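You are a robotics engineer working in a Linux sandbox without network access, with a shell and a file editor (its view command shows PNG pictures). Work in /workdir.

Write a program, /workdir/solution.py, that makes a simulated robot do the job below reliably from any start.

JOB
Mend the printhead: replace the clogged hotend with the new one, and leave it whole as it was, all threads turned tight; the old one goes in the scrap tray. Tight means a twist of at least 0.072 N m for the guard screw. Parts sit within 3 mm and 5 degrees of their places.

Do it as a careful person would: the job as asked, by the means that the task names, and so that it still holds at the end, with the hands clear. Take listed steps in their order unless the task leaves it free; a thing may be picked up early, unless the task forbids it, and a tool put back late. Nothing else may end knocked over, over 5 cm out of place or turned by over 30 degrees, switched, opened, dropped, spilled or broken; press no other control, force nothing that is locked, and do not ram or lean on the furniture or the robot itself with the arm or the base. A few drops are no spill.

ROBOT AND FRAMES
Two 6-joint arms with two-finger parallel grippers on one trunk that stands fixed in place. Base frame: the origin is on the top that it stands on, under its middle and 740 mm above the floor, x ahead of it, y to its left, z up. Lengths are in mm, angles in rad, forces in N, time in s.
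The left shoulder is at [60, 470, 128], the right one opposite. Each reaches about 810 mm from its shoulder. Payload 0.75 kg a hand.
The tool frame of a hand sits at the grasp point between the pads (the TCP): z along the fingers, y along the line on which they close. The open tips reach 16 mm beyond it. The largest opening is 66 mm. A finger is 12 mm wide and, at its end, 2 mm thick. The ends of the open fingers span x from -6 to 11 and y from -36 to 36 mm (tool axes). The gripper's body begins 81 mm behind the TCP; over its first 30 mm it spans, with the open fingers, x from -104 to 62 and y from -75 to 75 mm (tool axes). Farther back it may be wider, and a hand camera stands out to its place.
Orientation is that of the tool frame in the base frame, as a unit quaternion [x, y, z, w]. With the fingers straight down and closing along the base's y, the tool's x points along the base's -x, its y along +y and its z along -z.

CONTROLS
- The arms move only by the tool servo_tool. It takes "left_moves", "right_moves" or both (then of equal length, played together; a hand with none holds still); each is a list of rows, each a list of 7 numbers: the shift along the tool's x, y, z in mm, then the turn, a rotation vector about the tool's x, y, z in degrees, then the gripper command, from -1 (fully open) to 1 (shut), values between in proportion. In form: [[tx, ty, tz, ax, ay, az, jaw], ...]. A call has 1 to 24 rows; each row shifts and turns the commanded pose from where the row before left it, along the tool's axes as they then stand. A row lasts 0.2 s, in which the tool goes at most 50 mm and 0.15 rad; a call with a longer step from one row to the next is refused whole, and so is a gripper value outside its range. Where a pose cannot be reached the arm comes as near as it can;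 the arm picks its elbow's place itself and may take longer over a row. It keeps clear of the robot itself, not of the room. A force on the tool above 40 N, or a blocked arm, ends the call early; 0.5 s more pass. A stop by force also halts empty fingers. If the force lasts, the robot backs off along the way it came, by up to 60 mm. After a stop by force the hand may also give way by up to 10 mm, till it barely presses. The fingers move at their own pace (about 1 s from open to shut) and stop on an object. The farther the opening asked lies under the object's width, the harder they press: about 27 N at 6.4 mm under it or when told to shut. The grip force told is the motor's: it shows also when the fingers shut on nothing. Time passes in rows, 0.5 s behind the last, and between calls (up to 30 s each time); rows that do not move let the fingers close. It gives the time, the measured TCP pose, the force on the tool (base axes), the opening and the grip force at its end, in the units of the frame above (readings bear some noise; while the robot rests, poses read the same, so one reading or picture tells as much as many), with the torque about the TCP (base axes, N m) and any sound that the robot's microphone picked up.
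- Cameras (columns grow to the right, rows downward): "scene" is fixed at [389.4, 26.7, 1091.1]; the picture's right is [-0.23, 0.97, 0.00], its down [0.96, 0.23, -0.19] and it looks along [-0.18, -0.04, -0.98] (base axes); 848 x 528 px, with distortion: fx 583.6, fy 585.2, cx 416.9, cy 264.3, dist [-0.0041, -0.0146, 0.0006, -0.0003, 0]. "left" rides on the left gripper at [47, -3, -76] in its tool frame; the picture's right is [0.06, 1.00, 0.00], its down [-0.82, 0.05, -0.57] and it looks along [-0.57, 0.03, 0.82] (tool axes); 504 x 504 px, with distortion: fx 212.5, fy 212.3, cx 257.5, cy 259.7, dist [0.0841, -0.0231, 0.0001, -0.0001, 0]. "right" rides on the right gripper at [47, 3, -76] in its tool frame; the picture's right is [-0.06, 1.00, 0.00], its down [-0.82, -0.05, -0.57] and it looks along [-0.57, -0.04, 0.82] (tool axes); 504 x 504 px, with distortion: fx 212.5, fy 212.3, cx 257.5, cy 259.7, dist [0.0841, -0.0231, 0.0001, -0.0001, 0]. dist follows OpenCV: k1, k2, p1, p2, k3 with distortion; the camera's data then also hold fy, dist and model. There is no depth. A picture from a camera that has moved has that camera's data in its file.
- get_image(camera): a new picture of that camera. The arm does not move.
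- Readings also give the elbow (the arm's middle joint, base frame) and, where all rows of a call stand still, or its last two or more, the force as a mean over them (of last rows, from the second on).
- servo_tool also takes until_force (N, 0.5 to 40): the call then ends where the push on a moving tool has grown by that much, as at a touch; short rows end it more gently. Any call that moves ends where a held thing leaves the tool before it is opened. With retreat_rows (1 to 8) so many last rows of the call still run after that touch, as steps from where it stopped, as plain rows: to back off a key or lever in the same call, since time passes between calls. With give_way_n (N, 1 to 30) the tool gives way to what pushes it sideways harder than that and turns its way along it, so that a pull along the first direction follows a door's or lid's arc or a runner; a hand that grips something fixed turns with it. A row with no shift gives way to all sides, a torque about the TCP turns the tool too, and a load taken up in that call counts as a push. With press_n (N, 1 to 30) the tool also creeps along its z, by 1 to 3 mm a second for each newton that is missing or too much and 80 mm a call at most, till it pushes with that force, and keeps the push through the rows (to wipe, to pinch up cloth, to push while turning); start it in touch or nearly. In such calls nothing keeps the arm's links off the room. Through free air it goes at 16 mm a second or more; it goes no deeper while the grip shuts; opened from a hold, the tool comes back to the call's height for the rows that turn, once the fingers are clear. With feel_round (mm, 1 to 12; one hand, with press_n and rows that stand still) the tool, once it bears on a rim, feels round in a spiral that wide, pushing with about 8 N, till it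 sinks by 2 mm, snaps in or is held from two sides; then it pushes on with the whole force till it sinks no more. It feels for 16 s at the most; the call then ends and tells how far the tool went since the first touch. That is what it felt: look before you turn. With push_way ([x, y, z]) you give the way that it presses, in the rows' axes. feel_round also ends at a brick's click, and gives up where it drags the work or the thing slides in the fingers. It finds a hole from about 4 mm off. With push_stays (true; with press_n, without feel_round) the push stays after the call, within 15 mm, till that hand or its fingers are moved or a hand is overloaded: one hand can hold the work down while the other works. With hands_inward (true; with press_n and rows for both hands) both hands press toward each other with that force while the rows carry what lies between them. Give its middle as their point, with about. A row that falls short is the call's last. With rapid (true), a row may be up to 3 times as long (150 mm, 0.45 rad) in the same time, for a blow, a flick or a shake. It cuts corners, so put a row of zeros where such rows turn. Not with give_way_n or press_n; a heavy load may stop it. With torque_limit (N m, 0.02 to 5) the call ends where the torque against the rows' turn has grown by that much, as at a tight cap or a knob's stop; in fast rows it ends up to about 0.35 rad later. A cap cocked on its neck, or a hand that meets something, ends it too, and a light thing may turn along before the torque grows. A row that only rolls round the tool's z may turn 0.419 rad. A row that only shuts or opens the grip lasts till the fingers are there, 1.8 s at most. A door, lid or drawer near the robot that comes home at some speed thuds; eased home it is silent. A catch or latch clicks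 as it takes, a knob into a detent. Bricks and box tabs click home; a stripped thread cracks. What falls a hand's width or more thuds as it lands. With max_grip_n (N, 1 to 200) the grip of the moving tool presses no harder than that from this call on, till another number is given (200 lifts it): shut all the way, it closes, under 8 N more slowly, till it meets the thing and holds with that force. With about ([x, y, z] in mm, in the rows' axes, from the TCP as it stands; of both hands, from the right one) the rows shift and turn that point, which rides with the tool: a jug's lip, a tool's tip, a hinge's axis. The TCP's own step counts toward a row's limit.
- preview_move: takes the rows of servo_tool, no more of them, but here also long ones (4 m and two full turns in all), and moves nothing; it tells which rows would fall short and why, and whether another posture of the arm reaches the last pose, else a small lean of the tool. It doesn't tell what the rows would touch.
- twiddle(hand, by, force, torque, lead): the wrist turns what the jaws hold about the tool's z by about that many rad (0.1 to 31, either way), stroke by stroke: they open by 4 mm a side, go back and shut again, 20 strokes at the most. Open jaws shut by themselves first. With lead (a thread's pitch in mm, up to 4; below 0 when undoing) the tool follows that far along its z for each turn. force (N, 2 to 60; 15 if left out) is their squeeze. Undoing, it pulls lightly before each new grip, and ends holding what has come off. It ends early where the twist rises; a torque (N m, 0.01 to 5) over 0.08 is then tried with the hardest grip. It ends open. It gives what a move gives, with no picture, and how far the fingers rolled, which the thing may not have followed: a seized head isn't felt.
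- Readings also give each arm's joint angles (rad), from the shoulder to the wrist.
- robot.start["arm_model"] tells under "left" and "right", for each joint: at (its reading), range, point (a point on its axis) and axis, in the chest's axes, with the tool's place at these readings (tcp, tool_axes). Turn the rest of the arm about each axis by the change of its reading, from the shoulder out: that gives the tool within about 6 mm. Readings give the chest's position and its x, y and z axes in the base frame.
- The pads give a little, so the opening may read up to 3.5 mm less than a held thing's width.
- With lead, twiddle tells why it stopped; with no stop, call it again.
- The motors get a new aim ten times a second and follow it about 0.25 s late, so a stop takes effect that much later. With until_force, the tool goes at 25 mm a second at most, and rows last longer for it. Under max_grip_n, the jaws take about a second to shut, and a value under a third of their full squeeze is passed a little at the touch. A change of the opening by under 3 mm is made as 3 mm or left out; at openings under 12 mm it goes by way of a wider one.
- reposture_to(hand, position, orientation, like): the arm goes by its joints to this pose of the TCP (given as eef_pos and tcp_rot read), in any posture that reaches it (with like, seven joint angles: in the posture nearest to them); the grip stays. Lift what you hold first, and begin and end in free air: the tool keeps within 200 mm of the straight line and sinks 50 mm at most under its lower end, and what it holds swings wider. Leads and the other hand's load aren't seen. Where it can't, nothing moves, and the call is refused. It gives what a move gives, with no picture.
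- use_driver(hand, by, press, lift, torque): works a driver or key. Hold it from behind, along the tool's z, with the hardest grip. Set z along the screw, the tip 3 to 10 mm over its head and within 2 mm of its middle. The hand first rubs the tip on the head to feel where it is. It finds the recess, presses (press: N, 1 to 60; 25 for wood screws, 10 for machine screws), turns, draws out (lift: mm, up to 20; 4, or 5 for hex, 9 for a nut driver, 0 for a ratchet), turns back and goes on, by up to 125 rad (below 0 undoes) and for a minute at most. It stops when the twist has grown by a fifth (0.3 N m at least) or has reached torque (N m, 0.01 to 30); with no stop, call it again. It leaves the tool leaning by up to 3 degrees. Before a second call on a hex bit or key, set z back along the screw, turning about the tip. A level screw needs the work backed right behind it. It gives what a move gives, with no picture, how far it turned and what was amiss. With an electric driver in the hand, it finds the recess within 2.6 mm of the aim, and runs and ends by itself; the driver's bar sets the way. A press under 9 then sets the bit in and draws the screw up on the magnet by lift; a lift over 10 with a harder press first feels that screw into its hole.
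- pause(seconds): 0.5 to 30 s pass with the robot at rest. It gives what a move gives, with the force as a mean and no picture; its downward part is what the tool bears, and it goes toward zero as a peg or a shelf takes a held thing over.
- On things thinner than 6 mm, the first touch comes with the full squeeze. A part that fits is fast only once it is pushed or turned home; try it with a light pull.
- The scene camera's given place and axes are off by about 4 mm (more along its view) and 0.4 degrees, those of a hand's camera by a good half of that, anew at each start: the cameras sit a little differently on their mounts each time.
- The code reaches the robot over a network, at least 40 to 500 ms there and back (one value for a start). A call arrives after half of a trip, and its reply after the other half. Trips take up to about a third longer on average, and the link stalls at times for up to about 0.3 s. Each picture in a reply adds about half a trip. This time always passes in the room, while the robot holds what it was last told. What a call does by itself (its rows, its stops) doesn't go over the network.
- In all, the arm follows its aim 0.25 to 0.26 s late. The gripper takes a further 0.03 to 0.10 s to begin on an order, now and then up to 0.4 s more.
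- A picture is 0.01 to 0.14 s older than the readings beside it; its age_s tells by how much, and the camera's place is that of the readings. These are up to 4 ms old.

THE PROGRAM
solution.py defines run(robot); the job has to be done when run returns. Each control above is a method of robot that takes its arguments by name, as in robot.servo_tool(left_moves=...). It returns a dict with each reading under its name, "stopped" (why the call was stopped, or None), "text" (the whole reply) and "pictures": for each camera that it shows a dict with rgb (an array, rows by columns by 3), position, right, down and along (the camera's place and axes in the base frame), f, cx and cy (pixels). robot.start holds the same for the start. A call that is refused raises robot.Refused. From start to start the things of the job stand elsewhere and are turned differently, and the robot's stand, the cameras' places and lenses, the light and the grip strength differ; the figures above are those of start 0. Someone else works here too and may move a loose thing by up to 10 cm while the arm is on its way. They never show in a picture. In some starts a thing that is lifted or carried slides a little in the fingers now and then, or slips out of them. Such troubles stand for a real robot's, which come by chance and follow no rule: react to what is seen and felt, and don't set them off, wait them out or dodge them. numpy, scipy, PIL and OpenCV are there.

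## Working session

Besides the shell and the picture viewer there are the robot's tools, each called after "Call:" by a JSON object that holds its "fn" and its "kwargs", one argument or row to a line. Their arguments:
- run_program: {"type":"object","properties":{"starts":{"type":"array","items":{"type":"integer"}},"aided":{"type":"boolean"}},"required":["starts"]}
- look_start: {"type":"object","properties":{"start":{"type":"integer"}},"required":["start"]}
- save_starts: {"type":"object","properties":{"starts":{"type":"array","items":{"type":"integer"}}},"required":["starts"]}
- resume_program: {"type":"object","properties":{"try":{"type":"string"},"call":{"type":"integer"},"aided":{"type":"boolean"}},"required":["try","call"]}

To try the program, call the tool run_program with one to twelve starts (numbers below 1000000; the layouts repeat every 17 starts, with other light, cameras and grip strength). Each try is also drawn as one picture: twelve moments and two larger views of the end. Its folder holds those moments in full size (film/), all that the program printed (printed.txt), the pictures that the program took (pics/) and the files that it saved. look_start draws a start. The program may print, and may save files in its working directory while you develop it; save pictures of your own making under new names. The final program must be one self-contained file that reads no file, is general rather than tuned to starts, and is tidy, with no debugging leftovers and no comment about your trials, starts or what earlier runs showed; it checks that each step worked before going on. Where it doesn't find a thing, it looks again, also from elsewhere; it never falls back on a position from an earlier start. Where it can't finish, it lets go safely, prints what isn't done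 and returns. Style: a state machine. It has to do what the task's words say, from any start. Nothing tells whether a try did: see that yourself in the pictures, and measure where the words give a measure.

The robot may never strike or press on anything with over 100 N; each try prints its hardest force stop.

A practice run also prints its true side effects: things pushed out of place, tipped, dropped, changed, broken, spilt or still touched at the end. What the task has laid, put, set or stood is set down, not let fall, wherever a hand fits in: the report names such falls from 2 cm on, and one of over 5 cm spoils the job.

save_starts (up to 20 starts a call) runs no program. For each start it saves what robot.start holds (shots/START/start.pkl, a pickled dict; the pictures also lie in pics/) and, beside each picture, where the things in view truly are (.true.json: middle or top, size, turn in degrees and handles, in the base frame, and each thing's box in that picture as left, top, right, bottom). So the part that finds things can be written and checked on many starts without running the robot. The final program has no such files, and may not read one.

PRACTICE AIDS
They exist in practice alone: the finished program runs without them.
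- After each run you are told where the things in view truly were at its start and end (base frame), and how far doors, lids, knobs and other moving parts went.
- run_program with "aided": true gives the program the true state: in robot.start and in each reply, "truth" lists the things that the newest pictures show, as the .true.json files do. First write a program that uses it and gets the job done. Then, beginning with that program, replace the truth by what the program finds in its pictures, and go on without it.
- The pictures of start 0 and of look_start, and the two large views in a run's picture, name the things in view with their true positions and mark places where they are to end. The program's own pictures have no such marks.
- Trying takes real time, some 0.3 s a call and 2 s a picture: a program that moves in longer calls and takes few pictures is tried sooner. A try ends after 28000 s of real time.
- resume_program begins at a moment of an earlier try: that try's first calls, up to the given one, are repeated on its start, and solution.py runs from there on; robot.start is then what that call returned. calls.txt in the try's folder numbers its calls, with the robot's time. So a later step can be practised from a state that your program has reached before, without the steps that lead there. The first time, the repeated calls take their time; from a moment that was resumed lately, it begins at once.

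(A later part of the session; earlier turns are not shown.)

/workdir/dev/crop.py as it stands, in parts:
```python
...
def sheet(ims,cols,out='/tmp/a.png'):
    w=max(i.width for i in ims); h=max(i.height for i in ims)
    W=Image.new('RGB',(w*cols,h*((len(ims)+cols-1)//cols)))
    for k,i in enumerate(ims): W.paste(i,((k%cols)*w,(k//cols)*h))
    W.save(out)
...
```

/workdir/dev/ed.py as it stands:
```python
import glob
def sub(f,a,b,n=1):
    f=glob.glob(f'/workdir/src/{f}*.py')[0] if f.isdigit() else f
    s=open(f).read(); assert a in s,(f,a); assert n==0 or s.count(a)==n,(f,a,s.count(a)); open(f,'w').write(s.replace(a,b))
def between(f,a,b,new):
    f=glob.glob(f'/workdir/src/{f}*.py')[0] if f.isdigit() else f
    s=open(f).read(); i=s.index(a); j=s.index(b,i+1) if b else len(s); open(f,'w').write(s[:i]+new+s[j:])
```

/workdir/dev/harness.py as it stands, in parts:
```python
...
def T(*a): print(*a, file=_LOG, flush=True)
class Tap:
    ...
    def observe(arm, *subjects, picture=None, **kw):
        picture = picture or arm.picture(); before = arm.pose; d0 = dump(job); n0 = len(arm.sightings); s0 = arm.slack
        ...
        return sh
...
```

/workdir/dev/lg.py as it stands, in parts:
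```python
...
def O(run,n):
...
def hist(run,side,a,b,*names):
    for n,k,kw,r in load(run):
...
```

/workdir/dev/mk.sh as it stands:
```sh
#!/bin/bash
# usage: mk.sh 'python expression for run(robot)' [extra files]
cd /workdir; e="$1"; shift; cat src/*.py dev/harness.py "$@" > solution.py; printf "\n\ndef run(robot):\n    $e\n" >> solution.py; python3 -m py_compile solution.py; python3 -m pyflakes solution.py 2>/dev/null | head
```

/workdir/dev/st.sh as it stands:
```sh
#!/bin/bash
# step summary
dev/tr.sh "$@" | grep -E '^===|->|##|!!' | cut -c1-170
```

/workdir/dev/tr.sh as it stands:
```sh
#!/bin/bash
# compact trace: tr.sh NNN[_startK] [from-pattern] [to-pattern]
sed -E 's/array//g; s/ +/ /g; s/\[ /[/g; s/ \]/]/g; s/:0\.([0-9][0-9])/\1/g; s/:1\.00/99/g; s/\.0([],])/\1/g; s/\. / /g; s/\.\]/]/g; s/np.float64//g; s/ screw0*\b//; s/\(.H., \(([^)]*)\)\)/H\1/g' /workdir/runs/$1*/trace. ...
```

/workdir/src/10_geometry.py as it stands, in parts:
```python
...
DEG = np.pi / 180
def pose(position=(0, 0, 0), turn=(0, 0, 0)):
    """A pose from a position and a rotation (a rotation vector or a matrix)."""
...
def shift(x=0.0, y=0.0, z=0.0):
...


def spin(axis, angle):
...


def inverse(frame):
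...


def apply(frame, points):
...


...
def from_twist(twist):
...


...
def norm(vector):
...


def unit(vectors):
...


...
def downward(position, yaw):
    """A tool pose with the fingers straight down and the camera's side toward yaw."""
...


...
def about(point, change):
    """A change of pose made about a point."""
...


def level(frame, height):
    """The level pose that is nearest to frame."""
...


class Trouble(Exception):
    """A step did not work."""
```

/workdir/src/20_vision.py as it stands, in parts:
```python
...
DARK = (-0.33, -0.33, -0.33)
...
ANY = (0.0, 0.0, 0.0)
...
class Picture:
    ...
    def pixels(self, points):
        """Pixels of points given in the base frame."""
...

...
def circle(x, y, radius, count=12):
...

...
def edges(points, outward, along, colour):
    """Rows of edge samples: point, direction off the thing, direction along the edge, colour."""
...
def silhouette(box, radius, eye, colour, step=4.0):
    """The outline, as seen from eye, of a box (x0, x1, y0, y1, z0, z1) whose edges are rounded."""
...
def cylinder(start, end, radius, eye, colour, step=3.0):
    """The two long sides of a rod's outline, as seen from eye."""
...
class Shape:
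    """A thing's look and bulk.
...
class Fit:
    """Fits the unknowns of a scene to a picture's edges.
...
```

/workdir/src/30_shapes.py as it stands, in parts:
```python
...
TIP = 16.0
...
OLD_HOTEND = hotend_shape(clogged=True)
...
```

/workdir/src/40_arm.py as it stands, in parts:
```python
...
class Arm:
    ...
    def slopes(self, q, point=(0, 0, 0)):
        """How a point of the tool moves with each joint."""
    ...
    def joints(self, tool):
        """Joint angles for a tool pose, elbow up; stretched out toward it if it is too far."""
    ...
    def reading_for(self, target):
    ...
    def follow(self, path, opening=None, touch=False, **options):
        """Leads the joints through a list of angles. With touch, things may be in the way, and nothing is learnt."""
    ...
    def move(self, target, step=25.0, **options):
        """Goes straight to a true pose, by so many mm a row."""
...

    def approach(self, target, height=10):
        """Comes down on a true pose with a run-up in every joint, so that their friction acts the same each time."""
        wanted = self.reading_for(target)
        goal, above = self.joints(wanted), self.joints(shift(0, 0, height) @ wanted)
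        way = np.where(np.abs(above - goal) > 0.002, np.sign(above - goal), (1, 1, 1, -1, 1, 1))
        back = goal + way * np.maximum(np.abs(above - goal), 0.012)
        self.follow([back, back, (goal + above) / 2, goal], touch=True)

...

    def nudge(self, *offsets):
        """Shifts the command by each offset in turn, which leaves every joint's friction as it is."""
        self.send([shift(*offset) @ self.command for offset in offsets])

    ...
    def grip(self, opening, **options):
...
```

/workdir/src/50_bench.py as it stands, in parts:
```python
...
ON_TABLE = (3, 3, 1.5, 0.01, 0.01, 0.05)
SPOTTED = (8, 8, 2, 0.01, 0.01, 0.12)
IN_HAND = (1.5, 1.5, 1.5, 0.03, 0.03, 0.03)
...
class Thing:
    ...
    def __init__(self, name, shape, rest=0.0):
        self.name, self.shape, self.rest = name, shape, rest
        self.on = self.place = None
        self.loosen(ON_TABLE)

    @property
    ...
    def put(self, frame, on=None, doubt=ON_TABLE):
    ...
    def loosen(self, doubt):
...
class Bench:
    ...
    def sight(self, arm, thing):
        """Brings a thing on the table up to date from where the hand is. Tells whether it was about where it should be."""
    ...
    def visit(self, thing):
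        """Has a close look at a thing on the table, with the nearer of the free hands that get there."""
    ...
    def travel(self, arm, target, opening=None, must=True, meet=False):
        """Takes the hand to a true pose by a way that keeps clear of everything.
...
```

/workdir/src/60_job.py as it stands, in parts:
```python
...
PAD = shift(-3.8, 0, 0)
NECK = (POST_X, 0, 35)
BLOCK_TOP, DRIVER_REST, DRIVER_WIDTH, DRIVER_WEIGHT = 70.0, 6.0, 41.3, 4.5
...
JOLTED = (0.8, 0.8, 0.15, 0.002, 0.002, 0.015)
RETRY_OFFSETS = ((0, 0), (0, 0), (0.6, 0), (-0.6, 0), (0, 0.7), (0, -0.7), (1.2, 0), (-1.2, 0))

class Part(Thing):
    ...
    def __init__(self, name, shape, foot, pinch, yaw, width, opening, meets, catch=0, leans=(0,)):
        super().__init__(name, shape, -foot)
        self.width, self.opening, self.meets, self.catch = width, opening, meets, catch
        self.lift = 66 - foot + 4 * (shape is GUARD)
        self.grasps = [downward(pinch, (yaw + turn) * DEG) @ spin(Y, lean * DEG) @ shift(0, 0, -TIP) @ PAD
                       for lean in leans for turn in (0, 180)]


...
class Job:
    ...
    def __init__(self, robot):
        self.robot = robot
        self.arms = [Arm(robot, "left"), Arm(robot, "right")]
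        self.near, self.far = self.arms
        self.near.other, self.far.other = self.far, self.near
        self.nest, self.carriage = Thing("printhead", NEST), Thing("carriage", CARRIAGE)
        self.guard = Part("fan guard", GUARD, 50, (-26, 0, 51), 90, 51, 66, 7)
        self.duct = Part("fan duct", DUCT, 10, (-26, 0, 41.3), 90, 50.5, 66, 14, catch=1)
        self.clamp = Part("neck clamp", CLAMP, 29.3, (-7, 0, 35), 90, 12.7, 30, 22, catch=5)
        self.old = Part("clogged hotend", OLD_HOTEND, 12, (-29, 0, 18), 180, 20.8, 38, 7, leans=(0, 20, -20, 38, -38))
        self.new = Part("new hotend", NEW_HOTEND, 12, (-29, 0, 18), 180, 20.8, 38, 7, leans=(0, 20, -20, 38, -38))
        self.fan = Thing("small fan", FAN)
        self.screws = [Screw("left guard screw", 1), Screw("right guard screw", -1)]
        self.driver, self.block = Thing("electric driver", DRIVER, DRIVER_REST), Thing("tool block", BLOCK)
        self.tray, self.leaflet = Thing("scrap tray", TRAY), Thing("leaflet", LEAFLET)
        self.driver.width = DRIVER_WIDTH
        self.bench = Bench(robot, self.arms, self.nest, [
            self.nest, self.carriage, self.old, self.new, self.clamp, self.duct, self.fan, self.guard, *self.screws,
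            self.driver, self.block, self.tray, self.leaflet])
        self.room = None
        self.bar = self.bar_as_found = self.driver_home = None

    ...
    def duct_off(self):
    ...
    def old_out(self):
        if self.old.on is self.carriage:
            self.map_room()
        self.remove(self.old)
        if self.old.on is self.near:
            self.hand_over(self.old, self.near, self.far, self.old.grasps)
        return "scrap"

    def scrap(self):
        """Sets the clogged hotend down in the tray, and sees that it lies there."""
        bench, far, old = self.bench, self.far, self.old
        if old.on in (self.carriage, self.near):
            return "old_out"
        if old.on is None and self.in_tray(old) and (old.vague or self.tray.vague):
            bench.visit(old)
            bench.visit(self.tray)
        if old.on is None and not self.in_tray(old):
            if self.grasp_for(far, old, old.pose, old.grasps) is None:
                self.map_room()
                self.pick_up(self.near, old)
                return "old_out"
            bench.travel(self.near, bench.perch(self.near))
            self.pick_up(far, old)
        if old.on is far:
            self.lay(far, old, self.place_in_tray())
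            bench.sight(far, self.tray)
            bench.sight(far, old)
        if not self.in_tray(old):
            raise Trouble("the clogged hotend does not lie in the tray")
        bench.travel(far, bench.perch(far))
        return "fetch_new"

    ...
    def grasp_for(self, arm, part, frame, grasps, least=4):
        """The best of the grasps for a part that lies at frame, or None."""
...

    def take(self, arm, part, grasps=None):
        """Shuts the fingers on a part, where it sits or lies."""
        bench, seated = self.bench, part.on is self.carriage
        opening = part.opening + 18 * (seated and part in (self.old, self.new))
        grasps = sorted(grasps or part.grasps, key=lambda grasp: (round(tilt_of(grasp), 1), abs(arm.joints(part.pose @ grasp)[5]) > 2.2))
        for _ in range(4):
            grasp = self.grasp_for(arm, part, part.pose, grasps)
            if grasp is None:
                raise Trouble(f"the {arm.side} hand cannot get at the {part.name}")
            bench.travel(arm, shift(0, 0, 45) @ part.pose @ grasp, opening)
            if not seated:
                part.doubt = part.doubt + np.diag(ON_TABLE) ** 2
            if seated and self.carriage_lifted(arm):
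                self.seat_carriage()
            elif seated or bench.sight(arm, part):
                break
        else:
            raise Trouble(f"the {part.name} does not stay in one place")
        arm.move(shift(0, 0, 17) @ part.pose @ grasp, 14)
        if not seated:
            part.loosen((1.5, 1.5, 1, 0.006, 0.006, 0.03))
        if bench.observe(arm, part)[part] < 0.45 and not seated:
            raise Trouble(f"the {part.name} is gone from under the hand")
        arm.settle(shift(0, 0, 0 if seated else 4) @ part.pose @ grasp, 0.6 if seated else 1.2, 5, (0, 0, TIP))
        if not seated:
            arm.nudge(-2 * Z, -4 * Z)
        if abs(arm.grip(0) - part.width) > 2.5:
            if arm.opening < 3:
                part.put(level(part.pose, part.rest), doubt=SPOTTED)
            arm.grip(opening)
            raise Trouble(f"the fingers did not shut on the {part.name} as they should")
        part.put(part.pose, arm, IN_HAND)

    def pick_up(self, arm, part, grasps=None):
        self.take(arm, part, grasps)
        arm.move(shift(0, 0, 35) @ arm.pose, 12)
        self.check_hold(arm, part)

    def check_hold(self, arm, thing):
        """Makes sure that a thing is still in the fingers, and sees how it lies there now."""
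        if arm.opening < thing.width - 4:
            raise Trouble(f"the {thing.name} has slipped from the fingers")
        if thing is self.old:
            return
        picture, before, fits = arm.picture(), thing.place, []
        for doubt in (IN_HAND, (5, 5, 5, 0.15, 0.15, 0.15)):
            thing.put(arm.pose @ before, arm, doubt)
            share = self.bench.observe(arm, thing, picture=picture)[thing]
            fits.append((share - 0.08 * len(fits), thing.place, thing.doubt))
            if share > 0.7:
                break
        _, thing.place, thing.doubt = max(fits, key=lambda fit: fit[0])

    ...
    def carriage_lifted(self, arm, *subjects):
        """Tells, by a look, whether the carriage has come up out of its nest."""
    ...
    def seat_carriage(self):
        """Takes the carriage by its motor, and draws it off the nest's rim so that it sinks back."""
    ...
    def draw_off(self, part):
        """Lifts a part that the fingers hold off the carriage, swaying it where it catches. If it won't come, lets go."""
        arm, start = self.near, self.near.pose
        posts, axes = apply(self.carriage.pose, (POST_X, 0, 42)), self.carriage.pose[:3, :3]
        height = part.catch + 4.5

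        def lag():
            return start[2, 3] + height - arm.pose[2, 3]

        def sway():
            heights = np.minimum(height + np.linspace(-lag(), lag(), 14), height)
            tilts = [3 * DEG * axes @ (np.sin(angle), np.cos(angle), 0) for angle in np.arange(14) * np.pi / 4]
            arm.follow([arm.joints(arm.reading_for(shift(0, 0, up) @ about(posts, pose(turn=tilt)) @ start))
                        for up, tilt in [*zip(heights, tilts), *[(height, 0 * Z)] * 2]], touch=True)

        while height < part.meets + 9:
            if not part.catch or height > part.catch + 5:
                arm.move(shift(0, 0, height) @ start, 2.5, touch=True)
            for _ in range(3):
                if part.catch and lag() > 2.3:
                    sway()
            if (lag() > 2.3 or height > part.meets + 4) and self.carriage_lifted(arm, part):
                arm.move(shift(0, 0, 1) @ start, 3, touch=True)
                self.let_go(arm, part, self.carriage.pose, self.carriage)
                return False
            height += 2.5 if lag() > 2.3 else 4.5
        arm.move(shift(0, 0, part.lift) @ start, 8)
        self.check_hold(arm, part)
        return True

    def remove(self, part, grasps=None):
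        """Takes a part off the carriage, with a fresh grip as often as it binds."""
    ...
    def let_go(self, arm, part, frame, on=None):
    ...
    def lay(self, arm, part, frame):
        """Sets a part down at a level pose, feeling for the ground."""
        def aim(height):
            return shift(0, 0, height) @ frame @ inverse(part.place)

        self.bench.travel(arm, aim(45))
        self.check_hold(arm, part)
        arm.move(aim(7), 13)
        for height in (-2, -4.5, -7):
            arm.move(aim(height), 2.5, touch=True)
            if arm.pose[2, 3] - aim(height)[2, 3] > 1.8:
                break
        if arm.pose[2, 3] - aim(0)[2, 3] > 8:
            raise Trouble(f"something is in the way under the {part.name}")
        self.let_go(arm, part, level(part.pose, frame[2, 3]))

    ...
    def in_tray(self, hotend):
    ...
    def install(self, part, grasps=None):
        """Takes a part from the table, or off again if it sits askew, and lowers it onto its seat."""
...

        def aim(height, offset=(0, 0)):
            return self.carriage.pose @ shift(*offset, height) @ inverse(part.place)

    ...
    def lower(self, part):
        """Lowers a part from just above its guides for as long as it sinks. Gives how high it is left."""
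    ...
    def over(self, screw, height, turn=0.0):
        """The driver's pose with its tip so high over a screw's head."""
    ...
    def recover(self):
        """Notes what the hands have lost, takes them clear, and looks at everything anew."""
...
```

View /tmp/a.png

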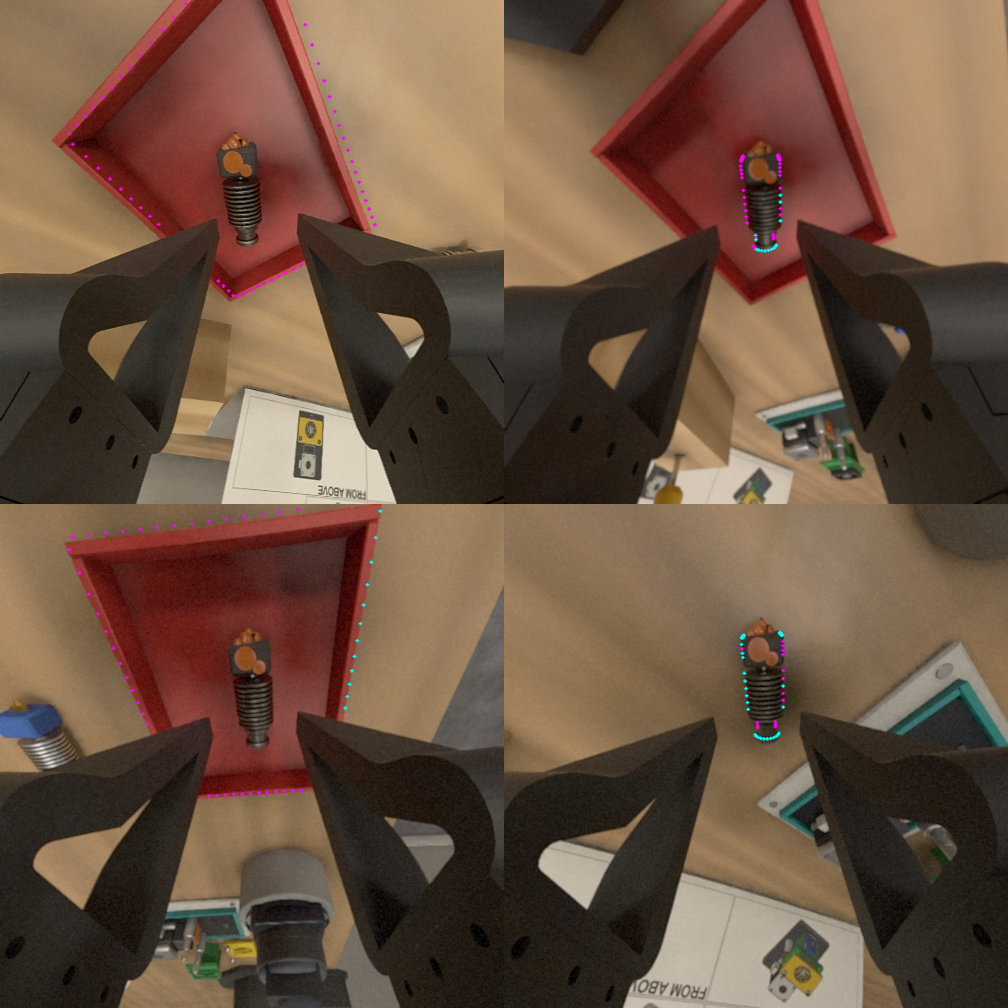

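```bash
cd /workdir && for r in 2 1 7; do dev/tr.sh 063_start$r "=== old_out" | grep -E "obs . .*hoten[0-9]+ est" | grep -E "true\[[-0-9]+ [-0-9]+ 1[15]\]" | sed -E 's/\[[-0-9. ]*\] print.*hoten/hoten/; s/H\[.*//' | cut -c1-110 | head -9; echo; done; cat > /tmp/h.py <<'E'
import sys; sys.path.insert(0,'/workdir/dev')
from lg import *
ims=[]
for run,n in (('063_start1',250),('063_start7',285),('063_start2',245)):
    p=O(run,n); F=p.d['placed']['clogged hotend']; c=p.camera[:3,3]; m=apply(F,(-30,0,23)); m2=c+(m-c)*(c[2]-11)/(c[2]-m[2]); F=shift(*(m2-m))@level(F,F[2,3])
    q=p.pixels(m2[None])[0].astype(int); box=(q[0]-55,q[1]-90,q[0]+55,q[1]+70)
    ims.append(over(p,[(OLD_HOTEND,F)],box,4))
sheet(ims,3)
E
python3 /tmp/h.py
```

```text
[240] obs l - hoten83 est[176 -51.3 9.8] true[177 -54 11] y-44.0/-45.0 t0.0/0 
[243] obs r - hoten71 est[176 -52.4 8] true[177 -54 11] y-44.3/-45.0 t0.2/0 
[245] obs r - hoten76 est[176.3 -52.3 7.5] true[177 -54 11] y-44.1/-45.0 t0.3/0 
[261] obs r - hoten40 est[69.7 -268.5 15] true[67 -270 15] y-30.3/-31.0 t0.0/1
[272] obs r - hoten57 est[70.1 -263.4 10.9] true[67 -270 15] y152.8/-31.0 t0.0/1
[272] obs r - hoten41 est[68.1 -267.8 11] true[67 -270 15] y-29.9/-31.0 t0.0/1
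[277] obs r - hoten69 est[41.1 -120.6 10.9] true[41 -123 11] y-129.8/-133.0 t0.0/0 
[277] obs r - hoten83 est[40.5 -121.9 12.1] true[41 -123 11] y-132.2/-133.0 t0.1/0 
[284] obs r - hoten71 est[39.8 -120.9 12.4] true[41 -123 11] y-132.3/-133.0 t0.2/0 

[245] obs l - hoten63 est[131.6 -5.6 6.9] true[138 -7 11] y-45.5/-46.0 t0.2/0 
[245] obs l - hoten69 est[131.7 -5.6 5.4] true[138 -7 11] y-45.7/-46.0 t0.1/0 
[248] obs r - hoten73 est[132.2 -3.2 3.5] true[138 -7 11] y-45.7/-46.0 t0.4/0 
[250] obs r - hoten60 est[132.1 -4 5.8] true[138 -7 11] y-46.0/-46.0 t0.4/0 
[277] obs r - hoten96 est[6.5 -226.5 12.6] true[12 -227 15] y-1.3/-1.0 t0.1/1
[282] obs r - hoten55 est[146.6 -201.5 11.2] true[149 -201 11] y-13.9/-4.0 t0.0/0
[282] obs r - hoten81 est[144.3 -199.7 10] true[149 -201 11] y-5.4/-4.0 t0.1/0
[289] obs l - hoten62 est[141.1 -200.3 10.7] true[149 -201 11] y-5.2/-4.0 t0.3/0
[289] obs l - hoten60 est[138 -240.2 9.7] true[149 -201 11] y176.1/-4.0 t0.0/0

[280] obs l hoten69 est[226.2 -54.4 7.1] true[218 -58 11] y2.1/0.0 t0.2/0 
[280] obs l hoten75 est[226.3 -54.6 6.5] true[218 -58 11] y2.1/0.0 t0.2/0 
[283] obs r hoten76 est[226.4 -54.3 5.7] true[218 -58 11] y1.8/0.0 t0.3/0 
[285] obs r hoten68 est[226.3 -54.3 6.6] true[218 -58 11] y2.1/0.0 t0.2/0 
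[312] obs r - hoten90 est[140.4 -232.3 14.9] true[132 -236 15] y-53.6/-54.0 t0.1/0
[317] obs r hoten78 est[120.9 -77.4 10.4] true[111 -82 11] y57.5/61.0 t0.0/0 
[324] obs l - hoten64 est[121.4 -78.5 9.7] true[111 -82 11] y59.0/61.0 t0.1/0 
[324] obs l - hoten55 est[121.1 -78.3 10.2] true[111 -82 11] y59.0/61.0 t0.0/0 
[326] obs l - hoten61 est[120.7 -77.7 9.6] true[111 -82 11] y58.4/61.0 t0.1/0 
```

View /tmp/a.png

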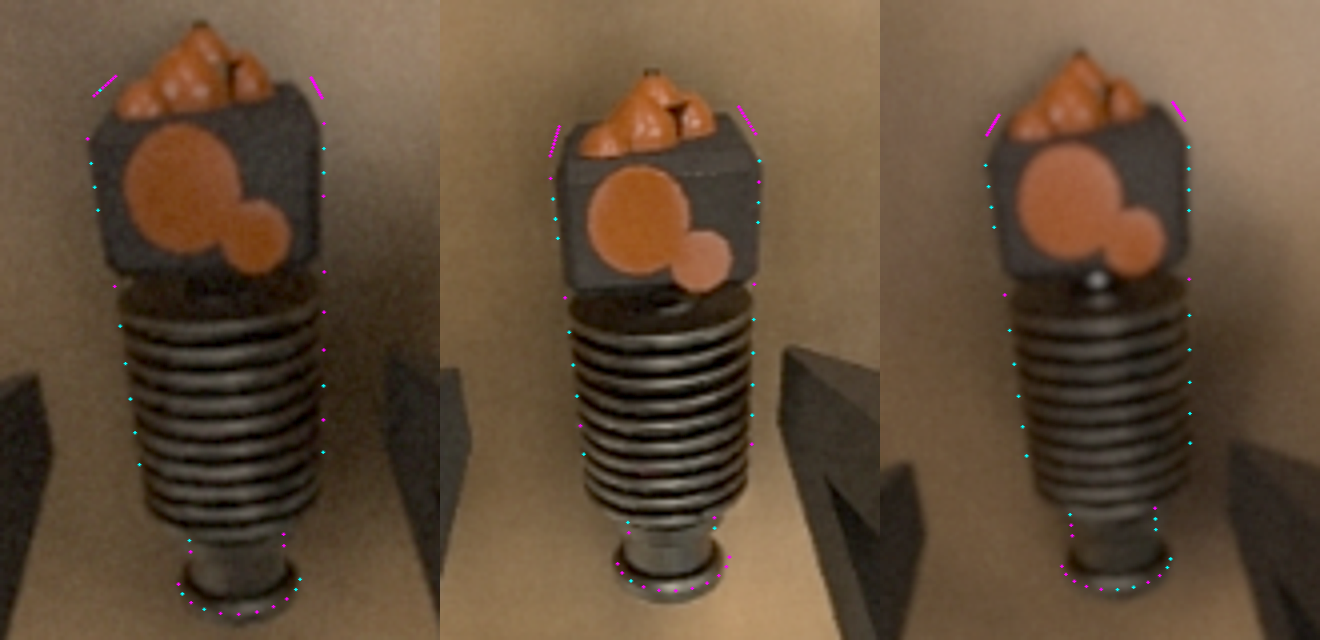

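```bash
cd /workdir && cat > /tmp/h.py <<'E'
import sys; sys.path.insert(0,'/workdir/dev')
from lg import *
def shape(box,r,rs,rr,xr):
    def f(eye):
        rim = circle(0, 23, rr, 22)
        rim = rim[(((eye[1:] - rim[:, :2]) * rim[:, 2:]).sum(1) > 0) == (eye[0] < 0)]
        radial = np.c_[np.zeros(len(rim)), rim[:, 2:]]
        block = silhouette(box, r, eye, DARK, 1.7)
        return [block[np.abs(block[:, 7]) < 0.5],cylinder((-39, 0, 23), (-18, 0, 23), rs, eye, DARK, 4),cylinder((-8.5, 0, 23), (-5, 0, 23), 6, eye, ANY, 1.5),
                edges(np.c_[np.full(len(rim), xr), rim[:, :2]], unit(radial + X), np.cross(radial, X), ANY)]
    return Shape(f,[(-57, -46, -9, 9, 13, 33), (-42, -15, -8, 8, 13, 34), (-15, 0, -5, 5, 17, 30)],(-29,0,28))
P=[O('063_start'+r,n) for r,n in (('1',245),('1',248),('1',250),('7',280),('7',283),('7',285),('2',240),('2',243),('2',245),('2',261),('7',312),('1',277))]
for a in (((-57.6, -44.4, -10.2, 10.2, 11.7, 34),2.8,11,8,-.6),((-56.5, -45, -10, 10, 14, 32),1.5,11,8,-.6),((-56.5, -45, -10, 10, 14, 32),1.5,10.7,8,-.6),((-56.5, -45, -9.8, 9.8, 15, 31.5),1.5,10.7,8,0),((-56, -45, -9.8, 9.8, 15, 31),1.5,10.5,7.8,-.6)):
    s=shape(*a); out=[]
    for k,p in enumerate(P):
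        F=p.d['placed']['clogged hotend']; V=inverse(p.camera)
        f=Fit(p,lambda x:[(s,V@F@about((-29,0,23),from_twist(x)))],(3,3,5,.01,.01,.05),(5,3,2,1.5))
        out.append((apply(F@about((-29,0,23),from_twist(f.x)),(-32,0,23))[2]-(15 if k>8 else 11),f.share[0]*100))
    print(a,'\n  ',*np.array(out).T.round().astype(int))
E
python3 /tmp/h.py
```

```text
((-57.6, -44.4, -10.2, 10.2, 11.7, 34), 2.8, 11, 8, -0.6) 
   [-6 -8 -5 -5 -5 -4 -7 -6 -4  5  0 -3] [69 71 68 76 75 66 73 85 80 55 90 93]
((-56.5, -45, -10, 10, 14, 32), 1.5, 11, 8, -0.6) 
   [-5 -7 -4 -4 -5 -4 -6 -5 -4 -1  2 -2] [61 60 55 71 71 58 59 76 59 44 83 96]
((-56.5, -45, -10, 10, 14, 32), 1.5, 10.7, 8, -0.6) 
   [-5 -7 -3 -4 -5 -4 -6 -5 -4  1  2 -2] [59 61 60 67 69 55 65 75 54 40 80 93]
((-56.5, -45, -9.8, 9.8, 15, 31.5), 1.5, 10.7, 8, 0) 
   [-5 -7 -3 -6 -5 -2 -1 -6 -3  2  1 -1] [58 56 58 54 52 56 71 58 58 60 80 87]
((-56, -45, -9.8, 9.8, 15, 31), 1.5, 10.5, 7.8, -0.6) 
   [-4 -5 -1 -3 -3 -2 -5 -4 -2  3  1  1] [59 57 60 62 59 51 65 60 61 68 72 89]
```

```bash
cd /workdir && grep -n "def tilt_of" -A4 src/10_geometry.py; grep -n "def level" -A4 src/10_geometry.py; grep -n "def about" -A4 src/10_geometry.py; cat > /tmp/e.py <<'E'
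import sys; sys.path.insert(0,'/workdir/dev')
from ed import *
between('40','    def approach(','    def nudge(','''    def approach(self, target, run):
        """Comes to a true pose from the end of run, with a run-up in every joint, so that their friction acts the same each time."""
        wanted = self.reading_for(target)
        goal, above = self.joints(wanted), self.joints(shift(*run) @ wanted)
        along = unit(run) @ self.slopes(goal)
        way = np.sign(np.select([np.abs(above - goal) > 0.002, np.abs(along) > 20], [above - goal, along], (1, 1, 1, -1, 1, 1)))
        back = goal + way * np.maximum(np.abs(above - goal), 0.012)
        self.follow([back, back, (goal + above) / 2, goal], touch=True)

    def settle(self, target, within=0.5, tries=6, point=(0, 0, 0), run=10 * Z):
        """Comes down on a true pose again and again, trimming the aim, till a point of the tool ends where it should."""
        for attempt in range(tries):
            self.approach(shift(*self.trim) @ target, run)
            miss = apply(target, point) - apply(self.pose, point)
            if norm(miss * (1, 1, 0.5)) < within:
                break
            self.trim = np.clip(self.trim + miss * max(0.45, 0.8 - 0.2 * attempt), -4, 4)

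''')
sub('60','''        self.grasps = [downward(pinch, (yaw + turn) * DEG) @ spin(Y, lean * DEG) @ shift(0, 0, -TIP) @ PAD
                       for lean in leans for turn in (0, 180)]
''','''        self.grasps = [about(pinch, spin(Y, lean * DEG)) @ downward(pinch, (yaw + turn) * DEG) @ shift(0, 0, -TIP) @ PAD
                       for lean in leans for turn in (0, 180)]
''')
sub('60','(-26, 0, 41.3), 90, 50.5, 66, 14, catch=1)','(-29, 0, 44.4), 90, 44.9, 54, 14, catch=1)')
sub('60','(-29, 0, 18), 180, 20.8, 38, 7, leans=(0, 20, -20, 38, -38))','(-31, 0, 19), 180, 20.8, 38, 7, leans=(-8, 15, -25, 38, -38))',2)
sub('60','        self.remove(self.old)\n','        self.remove(self.old, self.old.grasps[:2])\n')
between('60','    def take(self','    def pick_up(','''    def take(self, arm, part, grasps=None):
        """Shuts the fingers on a part, where it sits or lies."""
        bench, seated = self.bench, part.on is self.carriage
        opening = part.opening + 18 * (seated and part in (self.old, self.new))
        grasps = sorted(grasps or part.grasps, key=lambda grasp: (round(1 + grasp[2, 2], 3), abs(arm.joints(part.pose @ grasp)[5]) > 2.2))
        for _ in range(4):
            grasp = self.grasp_for(arm, part, part.pose, grasps)
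            if grasp is None:
                raise Trouble(f"the {arm.side} hand cannot get at the {part.name}")
            bench.travel(arm, shift(0, 0, 45) @ part.pose @ grasp, opening)
            if not seated:
                part.doubt = part.doubt + np.diag(ON_TABLE) ** 2
            if seated and self.carriage_lifted(arm):
                self.seat_carriage()
            elif seated or bench.sight(arm, part):
                break
        else:
            raise Trouble(f"the {part.name} does not stay in one place")
        on_ground = 4 * (part is self.guard and not seated)
        for _ in range(3):
            arm.move(shift(0, 0, 17) @ part.pose @ grasp, 14)
            if not seated:
                part.loosen((1.5, 1.5, 1, 0.006, 0.006, 0.03))
            if bench.observe(arm, part)[part] < 0.45 and not seated:
                raise Trouble(f"the {part.name} is gone from under the hand")
            if not seated:
                part.place[2, 3] = max(part.place[2, 3], part.rest - 1.5)
            arm.settle(shift(0, 0, on_ground) @ part.pose @ grasp, 1.2 if on_ground else 0.7, 5, (0, 0, TIP))
            if on_ground:
                arm.nudge(-2 * Z, -4 * Z)
            if abs(arm.grip(0) - part.width) < 2.5:
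                return part.put(part.pose, arm, part.grip_play * IN_HAND)
            arm.grip(opening)
        if not seated:
            part.loosen(SPOTTED)
        raise Trouble(f"the fingers did not shut on the {part.name} as they should")

''')
sub('60','''        for doubt in (IN_HAND, (5, 5, 5, 0.15, 0.15, 0.15)):
            thing.put(arm.pose @ before, arm, doubt)''','''        for doubt in (IN_HAND, (5, 5, 5, 0.15, 0.15, 0.15)):
            thing.put(arm.pose @ before, arm, thing.grip_play * doubt)''')
sub('50','''        self.on = self.place = None
''','''        self.on = self.place = None
        self.grip_play = np.ones(6)
''')
sub('60','''        self.driver.width = DRIVER_WIDTH
''','''        self.driver.width = DRIVER_WIDTH
        self.new.grip_play[3] = 0.1
''')
between('60','        def aim(height, offset=(0, 0)):','        self.let_go(arm, part, self.carriage.pose, self.carriage)\n        self.check_seated','''        def aim(height, offset=SHY):
            return self.carriage.pose @ shift(*offset, height) @ inverse(part.place)

        bench.travel(arm, aim(part.lift + 6))
        self.check_hold(arm, part)
        arm.move(aim(part.meets + 6), 10)
        for offset in RETRY_OFFSETS:
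            self.check_hold(arm, part)
            arm.settle(aim(part.meets + 2, offset), 0.5, 4, apply(part.place, NECK), self.carriage.pose[:3, :3] @ (*SHY, 10))
            if self.lower(part) < part.meets - 3:
                break
            arm.move(aim(part.meets + 4, offset), 4)
        else:
            raise Trouble(f"the {part.name} does not find its seat")
''')
sub('60','RETRY_OFFSETS = ','SHY = (-2.5, 0)\nRETRY_OFFSETS = ')
sub('60','''        for height in (-2, -4.5, -7):
            arm.move(aim(height), 2.5, touch=True)
            if arm.pose[2, 3] - aim(height)[2, 3] > 1.8:
                break
''','''        for height in (-1, -3.5, -6):
            before = arm.pose[2, 3]
            arm.move(aim(height), 2.5, touch=True)
            if arm.pose[2, 3] - aim(height)[2, 3] > 1.8 or before - arm.pose[2, 3] < 0.7:
                break
''')
sub('60','''        if old.on is None and self.in_tray(old) and (old.vague or self.tray.vague):
            bench.visit(old)
            bench.visit(self.tray)
''','')
sub('60','''            bench.sight(far, self.tray)
            bench.sight(far, old)
''','''            self.tray.loosen(SPOTTED)
            old.loosen(SPOTTED)
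        for thing in (self.tray, old):
            if thing.vague:
                bench.visit(thing)
''')
E
python3 /tmp/e.py && cat > dev/e39.py <<'E'
def body(j):
    for k in range(4):
        for step in (lambda: j.remove(j.duct), lambda: j.install(j.duct)) if k % 2 == 0 else (j.duct_off, j.duct_on):
            try: step()
            except Trouble as t: print('Trouble', t); j.recover()
    j.duct_off()
E
sed -i 's/lambda: j.install(j.duct)/lambda: j.install(j.duct)/' dev/e39.py; dev/mk.sh "harness(robot, body, resume=('063_start7',155))" dev/e39.py
```

```text
55:def tilt_of(frame):
56-    return np.arccos(min(1.0, abs(frame[2, 2])))
57-
58-
59-def wrap(angle):
91:def level(frame, height):
92-    """The level pose that is nearest to frame."""
93-    return flat(frame[0, 3], frame[1, 3], yaw_of(frame), height)
94-
95-
86:def about(point, change):
87-    """A change of pose made about a point."""
88-    return shift(*point) @ change @ shift(*np.negative(point))
89-
90-
```

Call:
{"fn": "resume_program", "kwargs": {
  "try": "063_start7",
  "call": 155,
  "aided": true
}}

```text
start 7: the program ran to its end; ended at 435 s after 166 calls; force stops 0; side effects: none; picture: runs/064_start7/film.png
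truly, at the start (base frame, mm): new hotend middle [111.0, -82.0, 11.0], turned 61.0 degrees; fan duct middle [162.0, 70.0, 29.0], turned -90.0 degrees; small fan middle [159.0, 70.0, 49.0], turned -90.0 degrees; fan guard middle [162.0, 70.0, 53.0], turned -90.0 degrees; guard screw middle [181.0, 100.0, 54.0], turned -90.0 degrees; guard screw middle [181.0, 40.0, 54.0], turned -90.0 degrees; clogged hotend middle [156.0, 70.0, 23.0], turned -90.0 degrees; scrap tray top [126.0, -235.0, 4.0], turned -115.0 degrees; cross screwdriver middle [307.0, -222.0, 101.0], turned -79.0 degrees; leaflet middle [443.0, 117.0, 133.0], turned -85.0 degrees; electric cross screwdriver middle [324.0, -303.0, 159.0], turned -79.0 degrees; way bar (green end pushed in: it drives in; red: o middle [329.0, -303.0, 108.0], slid to -5.0 (shut -5.0, open 5.0); tool block middle [315.0, -262.0, 35.0], turned -79.0 degrees; printhead carriage middle [188.0, 70.0, 30.0], turned -90.0 degrees; electric cross screwdriver shaft middle [324.0, -304.0, 55.0], turned to -0.0 degrees (shut 0.0, open 360.0); scrap tray middle [126.0, -235.0, 13.0], turned -115.0 degrees
truly, at the end (base frame, mm): new hotend middle [111.0, -82.0, 11.0], turned 61.0 degrees; neck clamp middle [182.0, 70.0, 35.0], turned -90.0 degrees; fan duct middle [56.0, 146.0, 19.0], turned -89.0 degrees; small fan middle [53.0, 163.0, 43.0], turned -89.0 degrees; fan guard middle [130.0, 206.0, 3.0], turned -90.0 degrees; guard screw middle [149.0, 175.0, 7.0], turned -153.0 degrees; clogged hotend middle [157.0, 69.0, 23.0], turned -88.0 degrees; scrap tray top [126.0, -235.0, 4.0], turned -115.0 degrees; screw block middle [48.0, 240.0, 7.0], turned -90.0 degrees; printhead carriage middle [188.0, 70.0, 30.0], turned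 -90.0 degrees; electric cross screwdriver middle [324.0, -303.0, 159.0], turned -92.0 degrees; cross screwdriver middle [307.0, -222.0, 101.0], turned -79.0 degrees; way bar (green end pushed in: it drives in; red: o middle [329.0, -304.0, 108.0], slid to -5.0 (shut -5.0, open 5.0); scrap tray middle [126.0, -235.0, 13.0], turned -115.0 degrees; electric cross screwdriver shaft middle [323.0, -304.0, 55.0], turned to 9751.7 degrees (shut 0.0, open 360.0); tool block middle [314.0, -262.0, 35.0], turned -79.0 degrees
truly, parts that move: way bar (green end pushed in: it drives in; red: o slides from -5 (shut) to 5 (open) mm: -5 at the start, -5 to -5 on the way, -5 at the end; electric cross screwdriver shaft turns from 0 (shut) to 360 (open) degrees: -0 at the start, -0 to 9751.7 on the way, 9751.7 at the end
Trouble the fan duct has slipped from the fingers
Trouble stopped in row 3 (left hand): the held thing left the tool; the commanded pose is now the measured one
t 435.2 calls 321
```

```bash
cd /workdir && dev/st.sh 064 | head -40; cat > /tmp/h.py <<'E'
import sys; sys.path.insert(0,'/workdir/dev')
from lg import *
hist('064','left',155,200,'fan duct','small fan')
E
python3 /tmp/h.py | cut -c1-150
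```

```text
 -> draw_off True
[177] !! None stopped in row 2 (left hand): it sank and bears again, or is held from two sides; the commanded pose is now the measured one
 -> lower 0.28005259653760106
=== duct_off call 183 t=257
 -> draw_off True
=== duct_on call 208 t=288
[224] !! None stopped in row 2 (left hand): it sank and bears again, or is held from two sides; the commanded pose is now the measured one
 -> lower 0.3727873639787518
 -> draw_off True
[251] !! None stopped in row 2 (left hand): it sank and bears again, or is held from two sides; the commanded pose is now the measured one
 -> lower 0.48198915657416563
=== duct_off call 257 t=349
[270] ## Trouble the fan duct has slipped from the fingers
=== recover call 270 t=367
=== duct_on call 279 t=374
[290] !! None stopped in row 3 (left hand): the held thing left the tool; the commanded pose is now the measured one
[290] ## Trouble stopped in row 3 (left hand): the held thing left the tool; the commanded pose is now the measured one
=== recover call 290 t=394
=== duct_off call 299 t=402
 -> draw_off True
=== end call 321 t=435
[321] ## t 435.2 calls 321
156 221 7 22/1 [157.3  75.   91.4] op 54.0 gf 0 [-1  9 -1]   (162, 70, 29, -90, 0) (159, 71, 49, -90, 0)
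158 223 2 19/1 [158.   74.3  64. ] op 54.0 gf 0 [ 0 -1  3]   (162, 70, 29, -90, 0) (159, 71, 49, -90, 0)
160 224 4 9/1 [157.7  74.4  45.8] op 53.8 gf 0 [ 0 -5  7]   (162, 70, 29, -90, 1) (160, 71, 49, -90, 1)
161 226 2 0/0 [158.3  74.2  46. ] op 44.9 gf 31 [0 1 5]   (163, 70, 29, -90, 1) (160, 70, 49, -90, 1)
162 229 16 8/3 [157.9  74.2  51.3] op 44.9 gf 31 [-3 10  0]   (162, 70, 34, -90, 1) (160, 71, 54, -90, 1)
163 230 2 8/1 [157.6  74.4  54.7] op 44.9 gf 31 [ 0  2 -5]   (162, 70, 37, -89, 1) (159, 71, 57, -90, 1)
164 232 3 2/0 [157.6  74.8  56.6] op 44.9 gf 31 [ 0 -1 -5]   (162, 71, 39, -90, 1) (159, 71, 60, -90, 1)
165 236 16 8/3 [157.7  75.1  60.8] op 44.5 gf 30 [-2  9 -1]   (163, 71, 44, -90, 1) (160, 71, 64, -90, 1)
166 237 2 8/1 [157.7  74.9  64.2] op 44.5 gf 30 [ 1 -1 -4]   (162, 71, 47, -90, 1) (160, 71, 67, -90, 1)
168 238 5 8/1 [157.2  76.2  98.3] op 44.5 gf 30 [ 0 -1 -6]   (162, 73, 81, -89, 2) (159, 72, 101, -89, 2)
170 240 1 8/1 [154.9  74.4 107.5] op 44.5 gf 30 [  3 -10   0]   (160, 70, 90, -90, 0) (157, 70, 110, -90, 0)
172 242 5 15/1 [155.8  74.3  69.4] op 44.5 gf 30 [1 0 3]   (161, 70, 52, -90, 0) (158, 70, 72, -90, 0)
174 243 4 17/1 [157.8  73.7  61.7] op 44.5 gf 30 [ 0 -1  4]   (162, 70, 44, -90, 0) (159, 70, 65, -90, 0)
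175 245 4 24/2 [157.   73.6  61.6] op 44.5 gf 30 [-1  0  2]   (162, 70, 44, -90, 0) (159, 70, 64, -90, 0)
176 246 2 3/0 [157.3  72.8  59.4] op 44.5 gf 30 [-2 -1 11]   (162, 69, 43, -90, 0) (159, 69, 63, -90, 0)
177 253 2 0/0 [158.5  73.7  46.4] op 44.5 gf 29 [-1  5 -1]  stopped in row 2 ( (163, 70, 29, -90, 0) (160, 70, 49, -90, 0)
179 254 1 3/1 [157.4  73.8  46.5] op 44.5 gf 30 [ 0  2 -1]   (162, 70, 29, -90, 0) (159, 70, 49, -90, 0)
180 255 2 0/0 [155.3  73.3  46.5] op 54.5 gf 0 [ 0  0 -1]   (163, 70, 29, -90, 0) (160, 70, 49, -90, 0)
181 257 4 17/1 [153.1  72.8  88.3] op 54.5 gf 0 [ 0 -1 -5]   (163, 70, 29, -90, 0) (160, 70, 49, -90, 0)
184 258 1 2/2 [156.3  73.4  94.2] op 54.5 gf 0 [-3  6 -2]   (163, 70, 29, -90, 0) (160, 70, 49, -90, 0)
186 260 3 16/1 [157.9  73.2  65.9] op 54.5 gf 0 [0 0 4]   (163, 70, 29, -90, 0) (160, 70, 49, -90, 0)
188 262 4 9/1 [159.8  74.   47. ] op 54.5 gf 0 [-2  1  2]   (163, 70, 29, -90, 0) (160, 70, 49, -90, 0)
189 263 4 23/2 [158.2  73.   47.6] op 54.5 gf 0 [-1 -1  4]   (163, 70, 29, -90, 0) (160, 70, 49, -90, 0)
190 264 4 22/2 [158.1  73.3  47.3] op 54.5 gf 0 [0 0 4]   (163, 70, 29, -90, 0) (160, 70, 49, -90, 0)
191 266 2 0/0 [158.1  73.4  46.5] op 44.5 gf 31 [ 0 -1  6]   (162, 70, 29, -90, 0) (159, 70, 49, -90, 0)
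192 270 16 9/3 [158.1  73.3  52.7] op 44.5 gf 31 [-4  9 -1]   (162, 69, 34, -90, 2) (160, 70, 55, -90, 2)
193 271 2 10/1 [158.1  73.2  55.8] op 44.5 gf 31 [ 0 -1 -6]   (162, 69, 37, -90, 2) (160, 70, 58, -90, 2)
194 272 3 4/1 [157.9  74.3  57.7] op 44.5 gf 31 [ 4 -9 -5]   (162, 70, 40, -90, 2) (160, 71, 60, -90, 2)
195 276 16 7/3 [159.   73.4  61.6] op 44.5 gf 31 [-4  9  0]   (163, 70, 44, -91, 2) (161, 70, 64, -91, 2)
196 277 2 10/1 [159.4  73.6  64.1] op 44.5 gf 31 [ 0  1 -5]   (164, 70, 46, -90, 2) (162, 70, 66, -90, 2)
198 278 5 8/0 [159.   73.6 100.5] op 44.5 gf 31 [ 1 -1 -5]   (164, 70, 82, -90, 2) (162, 70, 103, -90, 2)
200 281 5 30/1 [ 52.3 150.8  82.3] op 44.5 gf 31 [ 1 -9 -1]   (57, 146, 65, -90, 0) (55, 146, 85, -90, 0)
```

```bash
cd /workdir && cat > /tmp/h.py <<'E'
import sys; sys.path.insert(0,'/workdir/dev')
from lg import *
hist('064','left',208,224,'fan duct','small fan');print()
hist('064','left',257,292,'fan duct','small fan')
hist('064','left',299,321,'fan duct','small fan')
E
python3 /tmp/h.py | cut -c1-150
```

```text
209 289 1 5/1 [ 49.8 150.5  81.8] op 54.5 gf 0 [ 0 -8  0]   (55, 145, 19, -89, 0) (52, 146, 39, -89, 0)
211 291 3 15/1 [ 51.3 150.7  53.5] op 54.5 gf 0 [1 0 3]   (55, 145, 19, -89, 0) (52, 146, 39, -89, 0)
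213 293 4 8/1 [ 49.6 150.8  36. ] op 54.5 gf 0 [-1  0  5]   (55, 145, 19, -89, 0) (52, 146, 39, -89, 0)
214 294 4 21/2 [ 50.9 150.9  35.9] op 54.5 gf 0 [-1 -1  4]   (55, 146, 19, -88, 0) (52, 146, 39, -88, 0)
215 296 2 0/0 [ 50.9 150.9  35.8] op 44.6 gf 31 [0 0 6]   (55, 146, 19, -88, 0) (52, 146, 39, -88, 0)
216 297 3 22/2 [ 50.7 151.   70.9] op 44.6 gf 30 [ 0 -1 -6]   (56, 146, 54, -88, 0) (52, 146, 74, -88, 0)
218 299 5 27/1 [153.4  73.9 108.9] op 44.6 gf 30 [-3  9 -2]   (158, 70, 92, -90, 1) (155, 70, 112, -90, 1)
220 301 5 13/1 [153.9  71.7  65.8] op 44.6 gf 31 [-1  0  2]   (159, 68, 49, -90, 1) (156, 68, 69, -90, 1)
222 302 4 17/1 [157.5  72.5  61.5] op 44.6 gf 30 [-1  0  4]   (162, 69, 44, -90, 1) (159, 69, 64, -90, 1)
223 304 2 3/0 [157.9  72.2  59.8] op 44.6 gf 31 [-1 -2 10]   (162, 68, 43, -90, 0) (159, 69, 63, -90, 0)
224 311 2 0/0 [157.5  74.9  46.3] op 44.5 gf 30 [-2  4 -1]  stopped in row 2 ( (162, 71, 29, -90, 0) (159, 71, 49, -90, 0)

258 351 1 9/2 [157.6  74.   92.7] op 54.5 gf 0 [-2 10 -1]   (162, 71, 29, -90, 0) (159, 71, 49, -90, 0)
260 352 3 14/1 [156.8  75.2  63. ] op 54.5 gf 0 [1 0 4]   (162, 71, 29, -90, 0) (159, 71, 49, -90, 0)
262 354 4 8/1 [156.3  74.7  46.5] op 54.5 gf 0 [-1 -1  3]   (162, 71, 29, -90, 0) (159, 71, 49, -90, 0)
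263 355 4 24/2 [157.8  74.9  47.2] op 54.5 gf 0 [-1  0  3]   (162, 71, 29, -90, 0) (159, 71, 49, -90, 0)
264 357 2 0/0 [157.6  74.8  46.5] op 44.5 gf 31 [-2  4  3]   (162, 71, 29, -90, 0) (159, 71, 49, -90, 0)
265 361 16 8/4 [157.4  74.6  53. ] op 44.5 gf 31 [-5  9  0]   (162, 71, 35, -90, 0) (159, 70, 55, -90, 0)
266 362 2 9/1 [156.9  74.9  56. ] op 44.5 gf 31 [ 1 -2 -7]   (162, 71, 38, -90, 1) (159, 70, 58, -90, 1)
267 363 3 5/1 [157.6  74.3  61.4] op 44.5 gf 31 [ 1 -4 -5]   (162, 70, 44, -90, 0) (159, 70, 64, -90, 0)
268 364 2 2/0 [157.4  75.   65. ] op 44.5 gf 31 [ 1 -1 -6]   (162, 71, 47, -91, 0) (159, 71, 67, -91, 0)
270 367 5 8/0 [157.   74.5 103.1] op 38.9 gf 31 [ 1 -2 -5]   (156, 67, 36, -80, 18) (159, 70, 100, -90, 1)
271 368 1 2/0 [157.   74.4 103.3] op 38.9 gf 30 [ 0  0 -4]   (156, 67, 36, -80, 18) (159, 70, 100, -90, 1)
273 370 2 0/0 [157.2  74.2 103.9] op 52.9 gf 0 [ 0 -3 -3]   (156, 67, 35, -86, 12) (153, 78, 58, -97, 12)
276 374 11 28/2 [111.9 256.7 318. ] op 65.9 gf 0 [ 0  0 -4]   (156, 67, 35, -86, 12) (153, 78, 58, -97, 12)
280 380 11 36/3 [157.1  75.4  87.7] op 54.0 gf 0 [ 0 -1  4]   (156, 67, 35, -86, 12) (153, 78, 58, -97, 12)
282 382 2 11/7 [146.5  73.3  68.9] op 54.0 gf 0 [  2 -10   0]   (156, 67, 35, -86, 12) (153, 78, 58, -97, 12)
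284 383 4 14/2 [149.5  75.7  52.4] op 54.0 gf 0 [ 0 -1  3]   (153, 67, 35, -89, 13) (152, 80, 57, -100, 13)
285 385 4 27/3 [148.6  73.9  53.6] op 54.0 gf 0 [ 0 -2  4]   (153, 67, 35, -89, 13) (151, 82, 56, -101, 13)
286 386 4 26/3 [149.3  74.9  53. ] op 54.0 gf 0 [-1 -2  4]   (153, 67, 35, -89, 13) (151, 82, 56, -101, 13)
287 387 2 0/0 [150.1  75.2  52.4] op 44.5 gf 31 [-1 -2  5]   (156, 69, 36, -84, 14) (150, 86, 56, -96, 14)
288 391 16 12/4 [150.   75.3  57.8] op 44.5 gf 31 [-2  8 -1]   (156, 69, 41, -84, 14) (149, 87, 61, -95, 14)
289 392 2 11/1 [149.7  75.7  61.5] op 44.5 gf 31 [ 0  0 -6]   (156, 70, 45, -84, 14) (149, 88, 65, -96, 14)
290 394 3 3/0 [150.2  75.   67.6] op 0.0 gf 24 [0 1 0]  stopped in row 3 ( (160, 70, 36, -87, 18) (148, 90, 57, -81, 21)
291 395 1 0/0 [150.2  75.   67.6] op 0.0 gf 24 [ 0  1 -1]   (160, 70, 36, -87, 18) (148, 90, 57, -81, 21)
300 408 11 37/3 [157.6  75.8  86.1] op 54.0 gf 0 [ 1 -2  3]   (160, 70, 36, -87, 18) (148, 90, 57, -81, 21)
302 410 4 15/5 [149.6  75.2  63.8] op 54.0 gf 0 [ 1 -1  3]   (160, 70, 36, -87, 18) (148, 90, 57, -81, 21)
304 411 4 11/1 [152.   75.9  49.1] op 54.0 gf 0 [ 0 -1  4]   (160, 70, 36, -87, 18) (148, 90, 57, -81, 21)
305 413 2 0/0 [153.4  76.1  48.6] op 44.5 gf 31 [ 0 -1  3]   (161, 70, 36, -87, 19) (149, 89, 57, -81, 22)
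306 416 16 16/4 [152.1  74.8  54.1] op 44.5 gf 31 [-2 10  0]   (160, 68, 41, -87, 19) (148, 88, 63, -82, 22)
307 417 2 9/1 [151.4  76.7  56.8] op 44.5 gf 30 [-1 -3 -5]   (159, 70, 44, -87, 19) (147, 90, 66, -82, 22)
308 419 3 4/0 [151.1  75.6  60.8] op 44.5 gf 31 [-2 -1 -7]   (159, 69, 48, -87, 19) (147, 88, 70, -82, 22)
309 420 3 2/0 [150.4  75.5  65.1] op 44.5 gf 31 [-1 -1 -7]   (158, 69, 52, -87, 18) (146, 88, 74, -82, 22)
310 424 16 10/4 [152.8  74.6  68.6] op 44.5 gf 31 [-2  8  0]   (161, 68, 56, -87, 19) (149, 87, 77, -82, 21)
312 426 5 18/1 [152.3  75.7 102.9] op 44.5 gf 31 [ 1  0 -6]   (161, 70, 90, -87, 19) (149, 88, 112, -81, 22)
314 428 5 28/4 [ 53.2 150.5  82.7] op 44.5 gf 31 [ 0 -9 -1]   (58, 145, 66, -91, 2) (55, 165, 89, -89, 8)
316 430 4 16/1 [ 51.4 150.9  42.3] op 44.5 gf 31 [0 0 4]   (55, 146, 25, -91, 3) (53, 166, 48, -89, 8)
317 432 4 3/0 [ 51.4 150.2  36.6] op 44.5 gf 31 [-1  0  8]   (55, 146, 20, -91, 1) (52, 165, 43, -89, 9)
318 432 1 4/0 [ 51.4 150.1  36.6] op 44.5 gf 31 [0 1 3]   (55, 146, 20, -91, 1) (52, 165, 43, -89, 10)
319 434 2 0/0 [ 51.3 150.2  36.5] op 54.5 gf 0 [-1  2  1]   (56, 145, 19, -91, 0) (54, 163, 43, -90, 10)
320 435 4 22/2 [ 49.2 150.5  83.2] op 54.5 gf 0 [ 0  0 -5]   (56, 146, 19, -89, 0) (53, 163, 43, -89, 10)
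```

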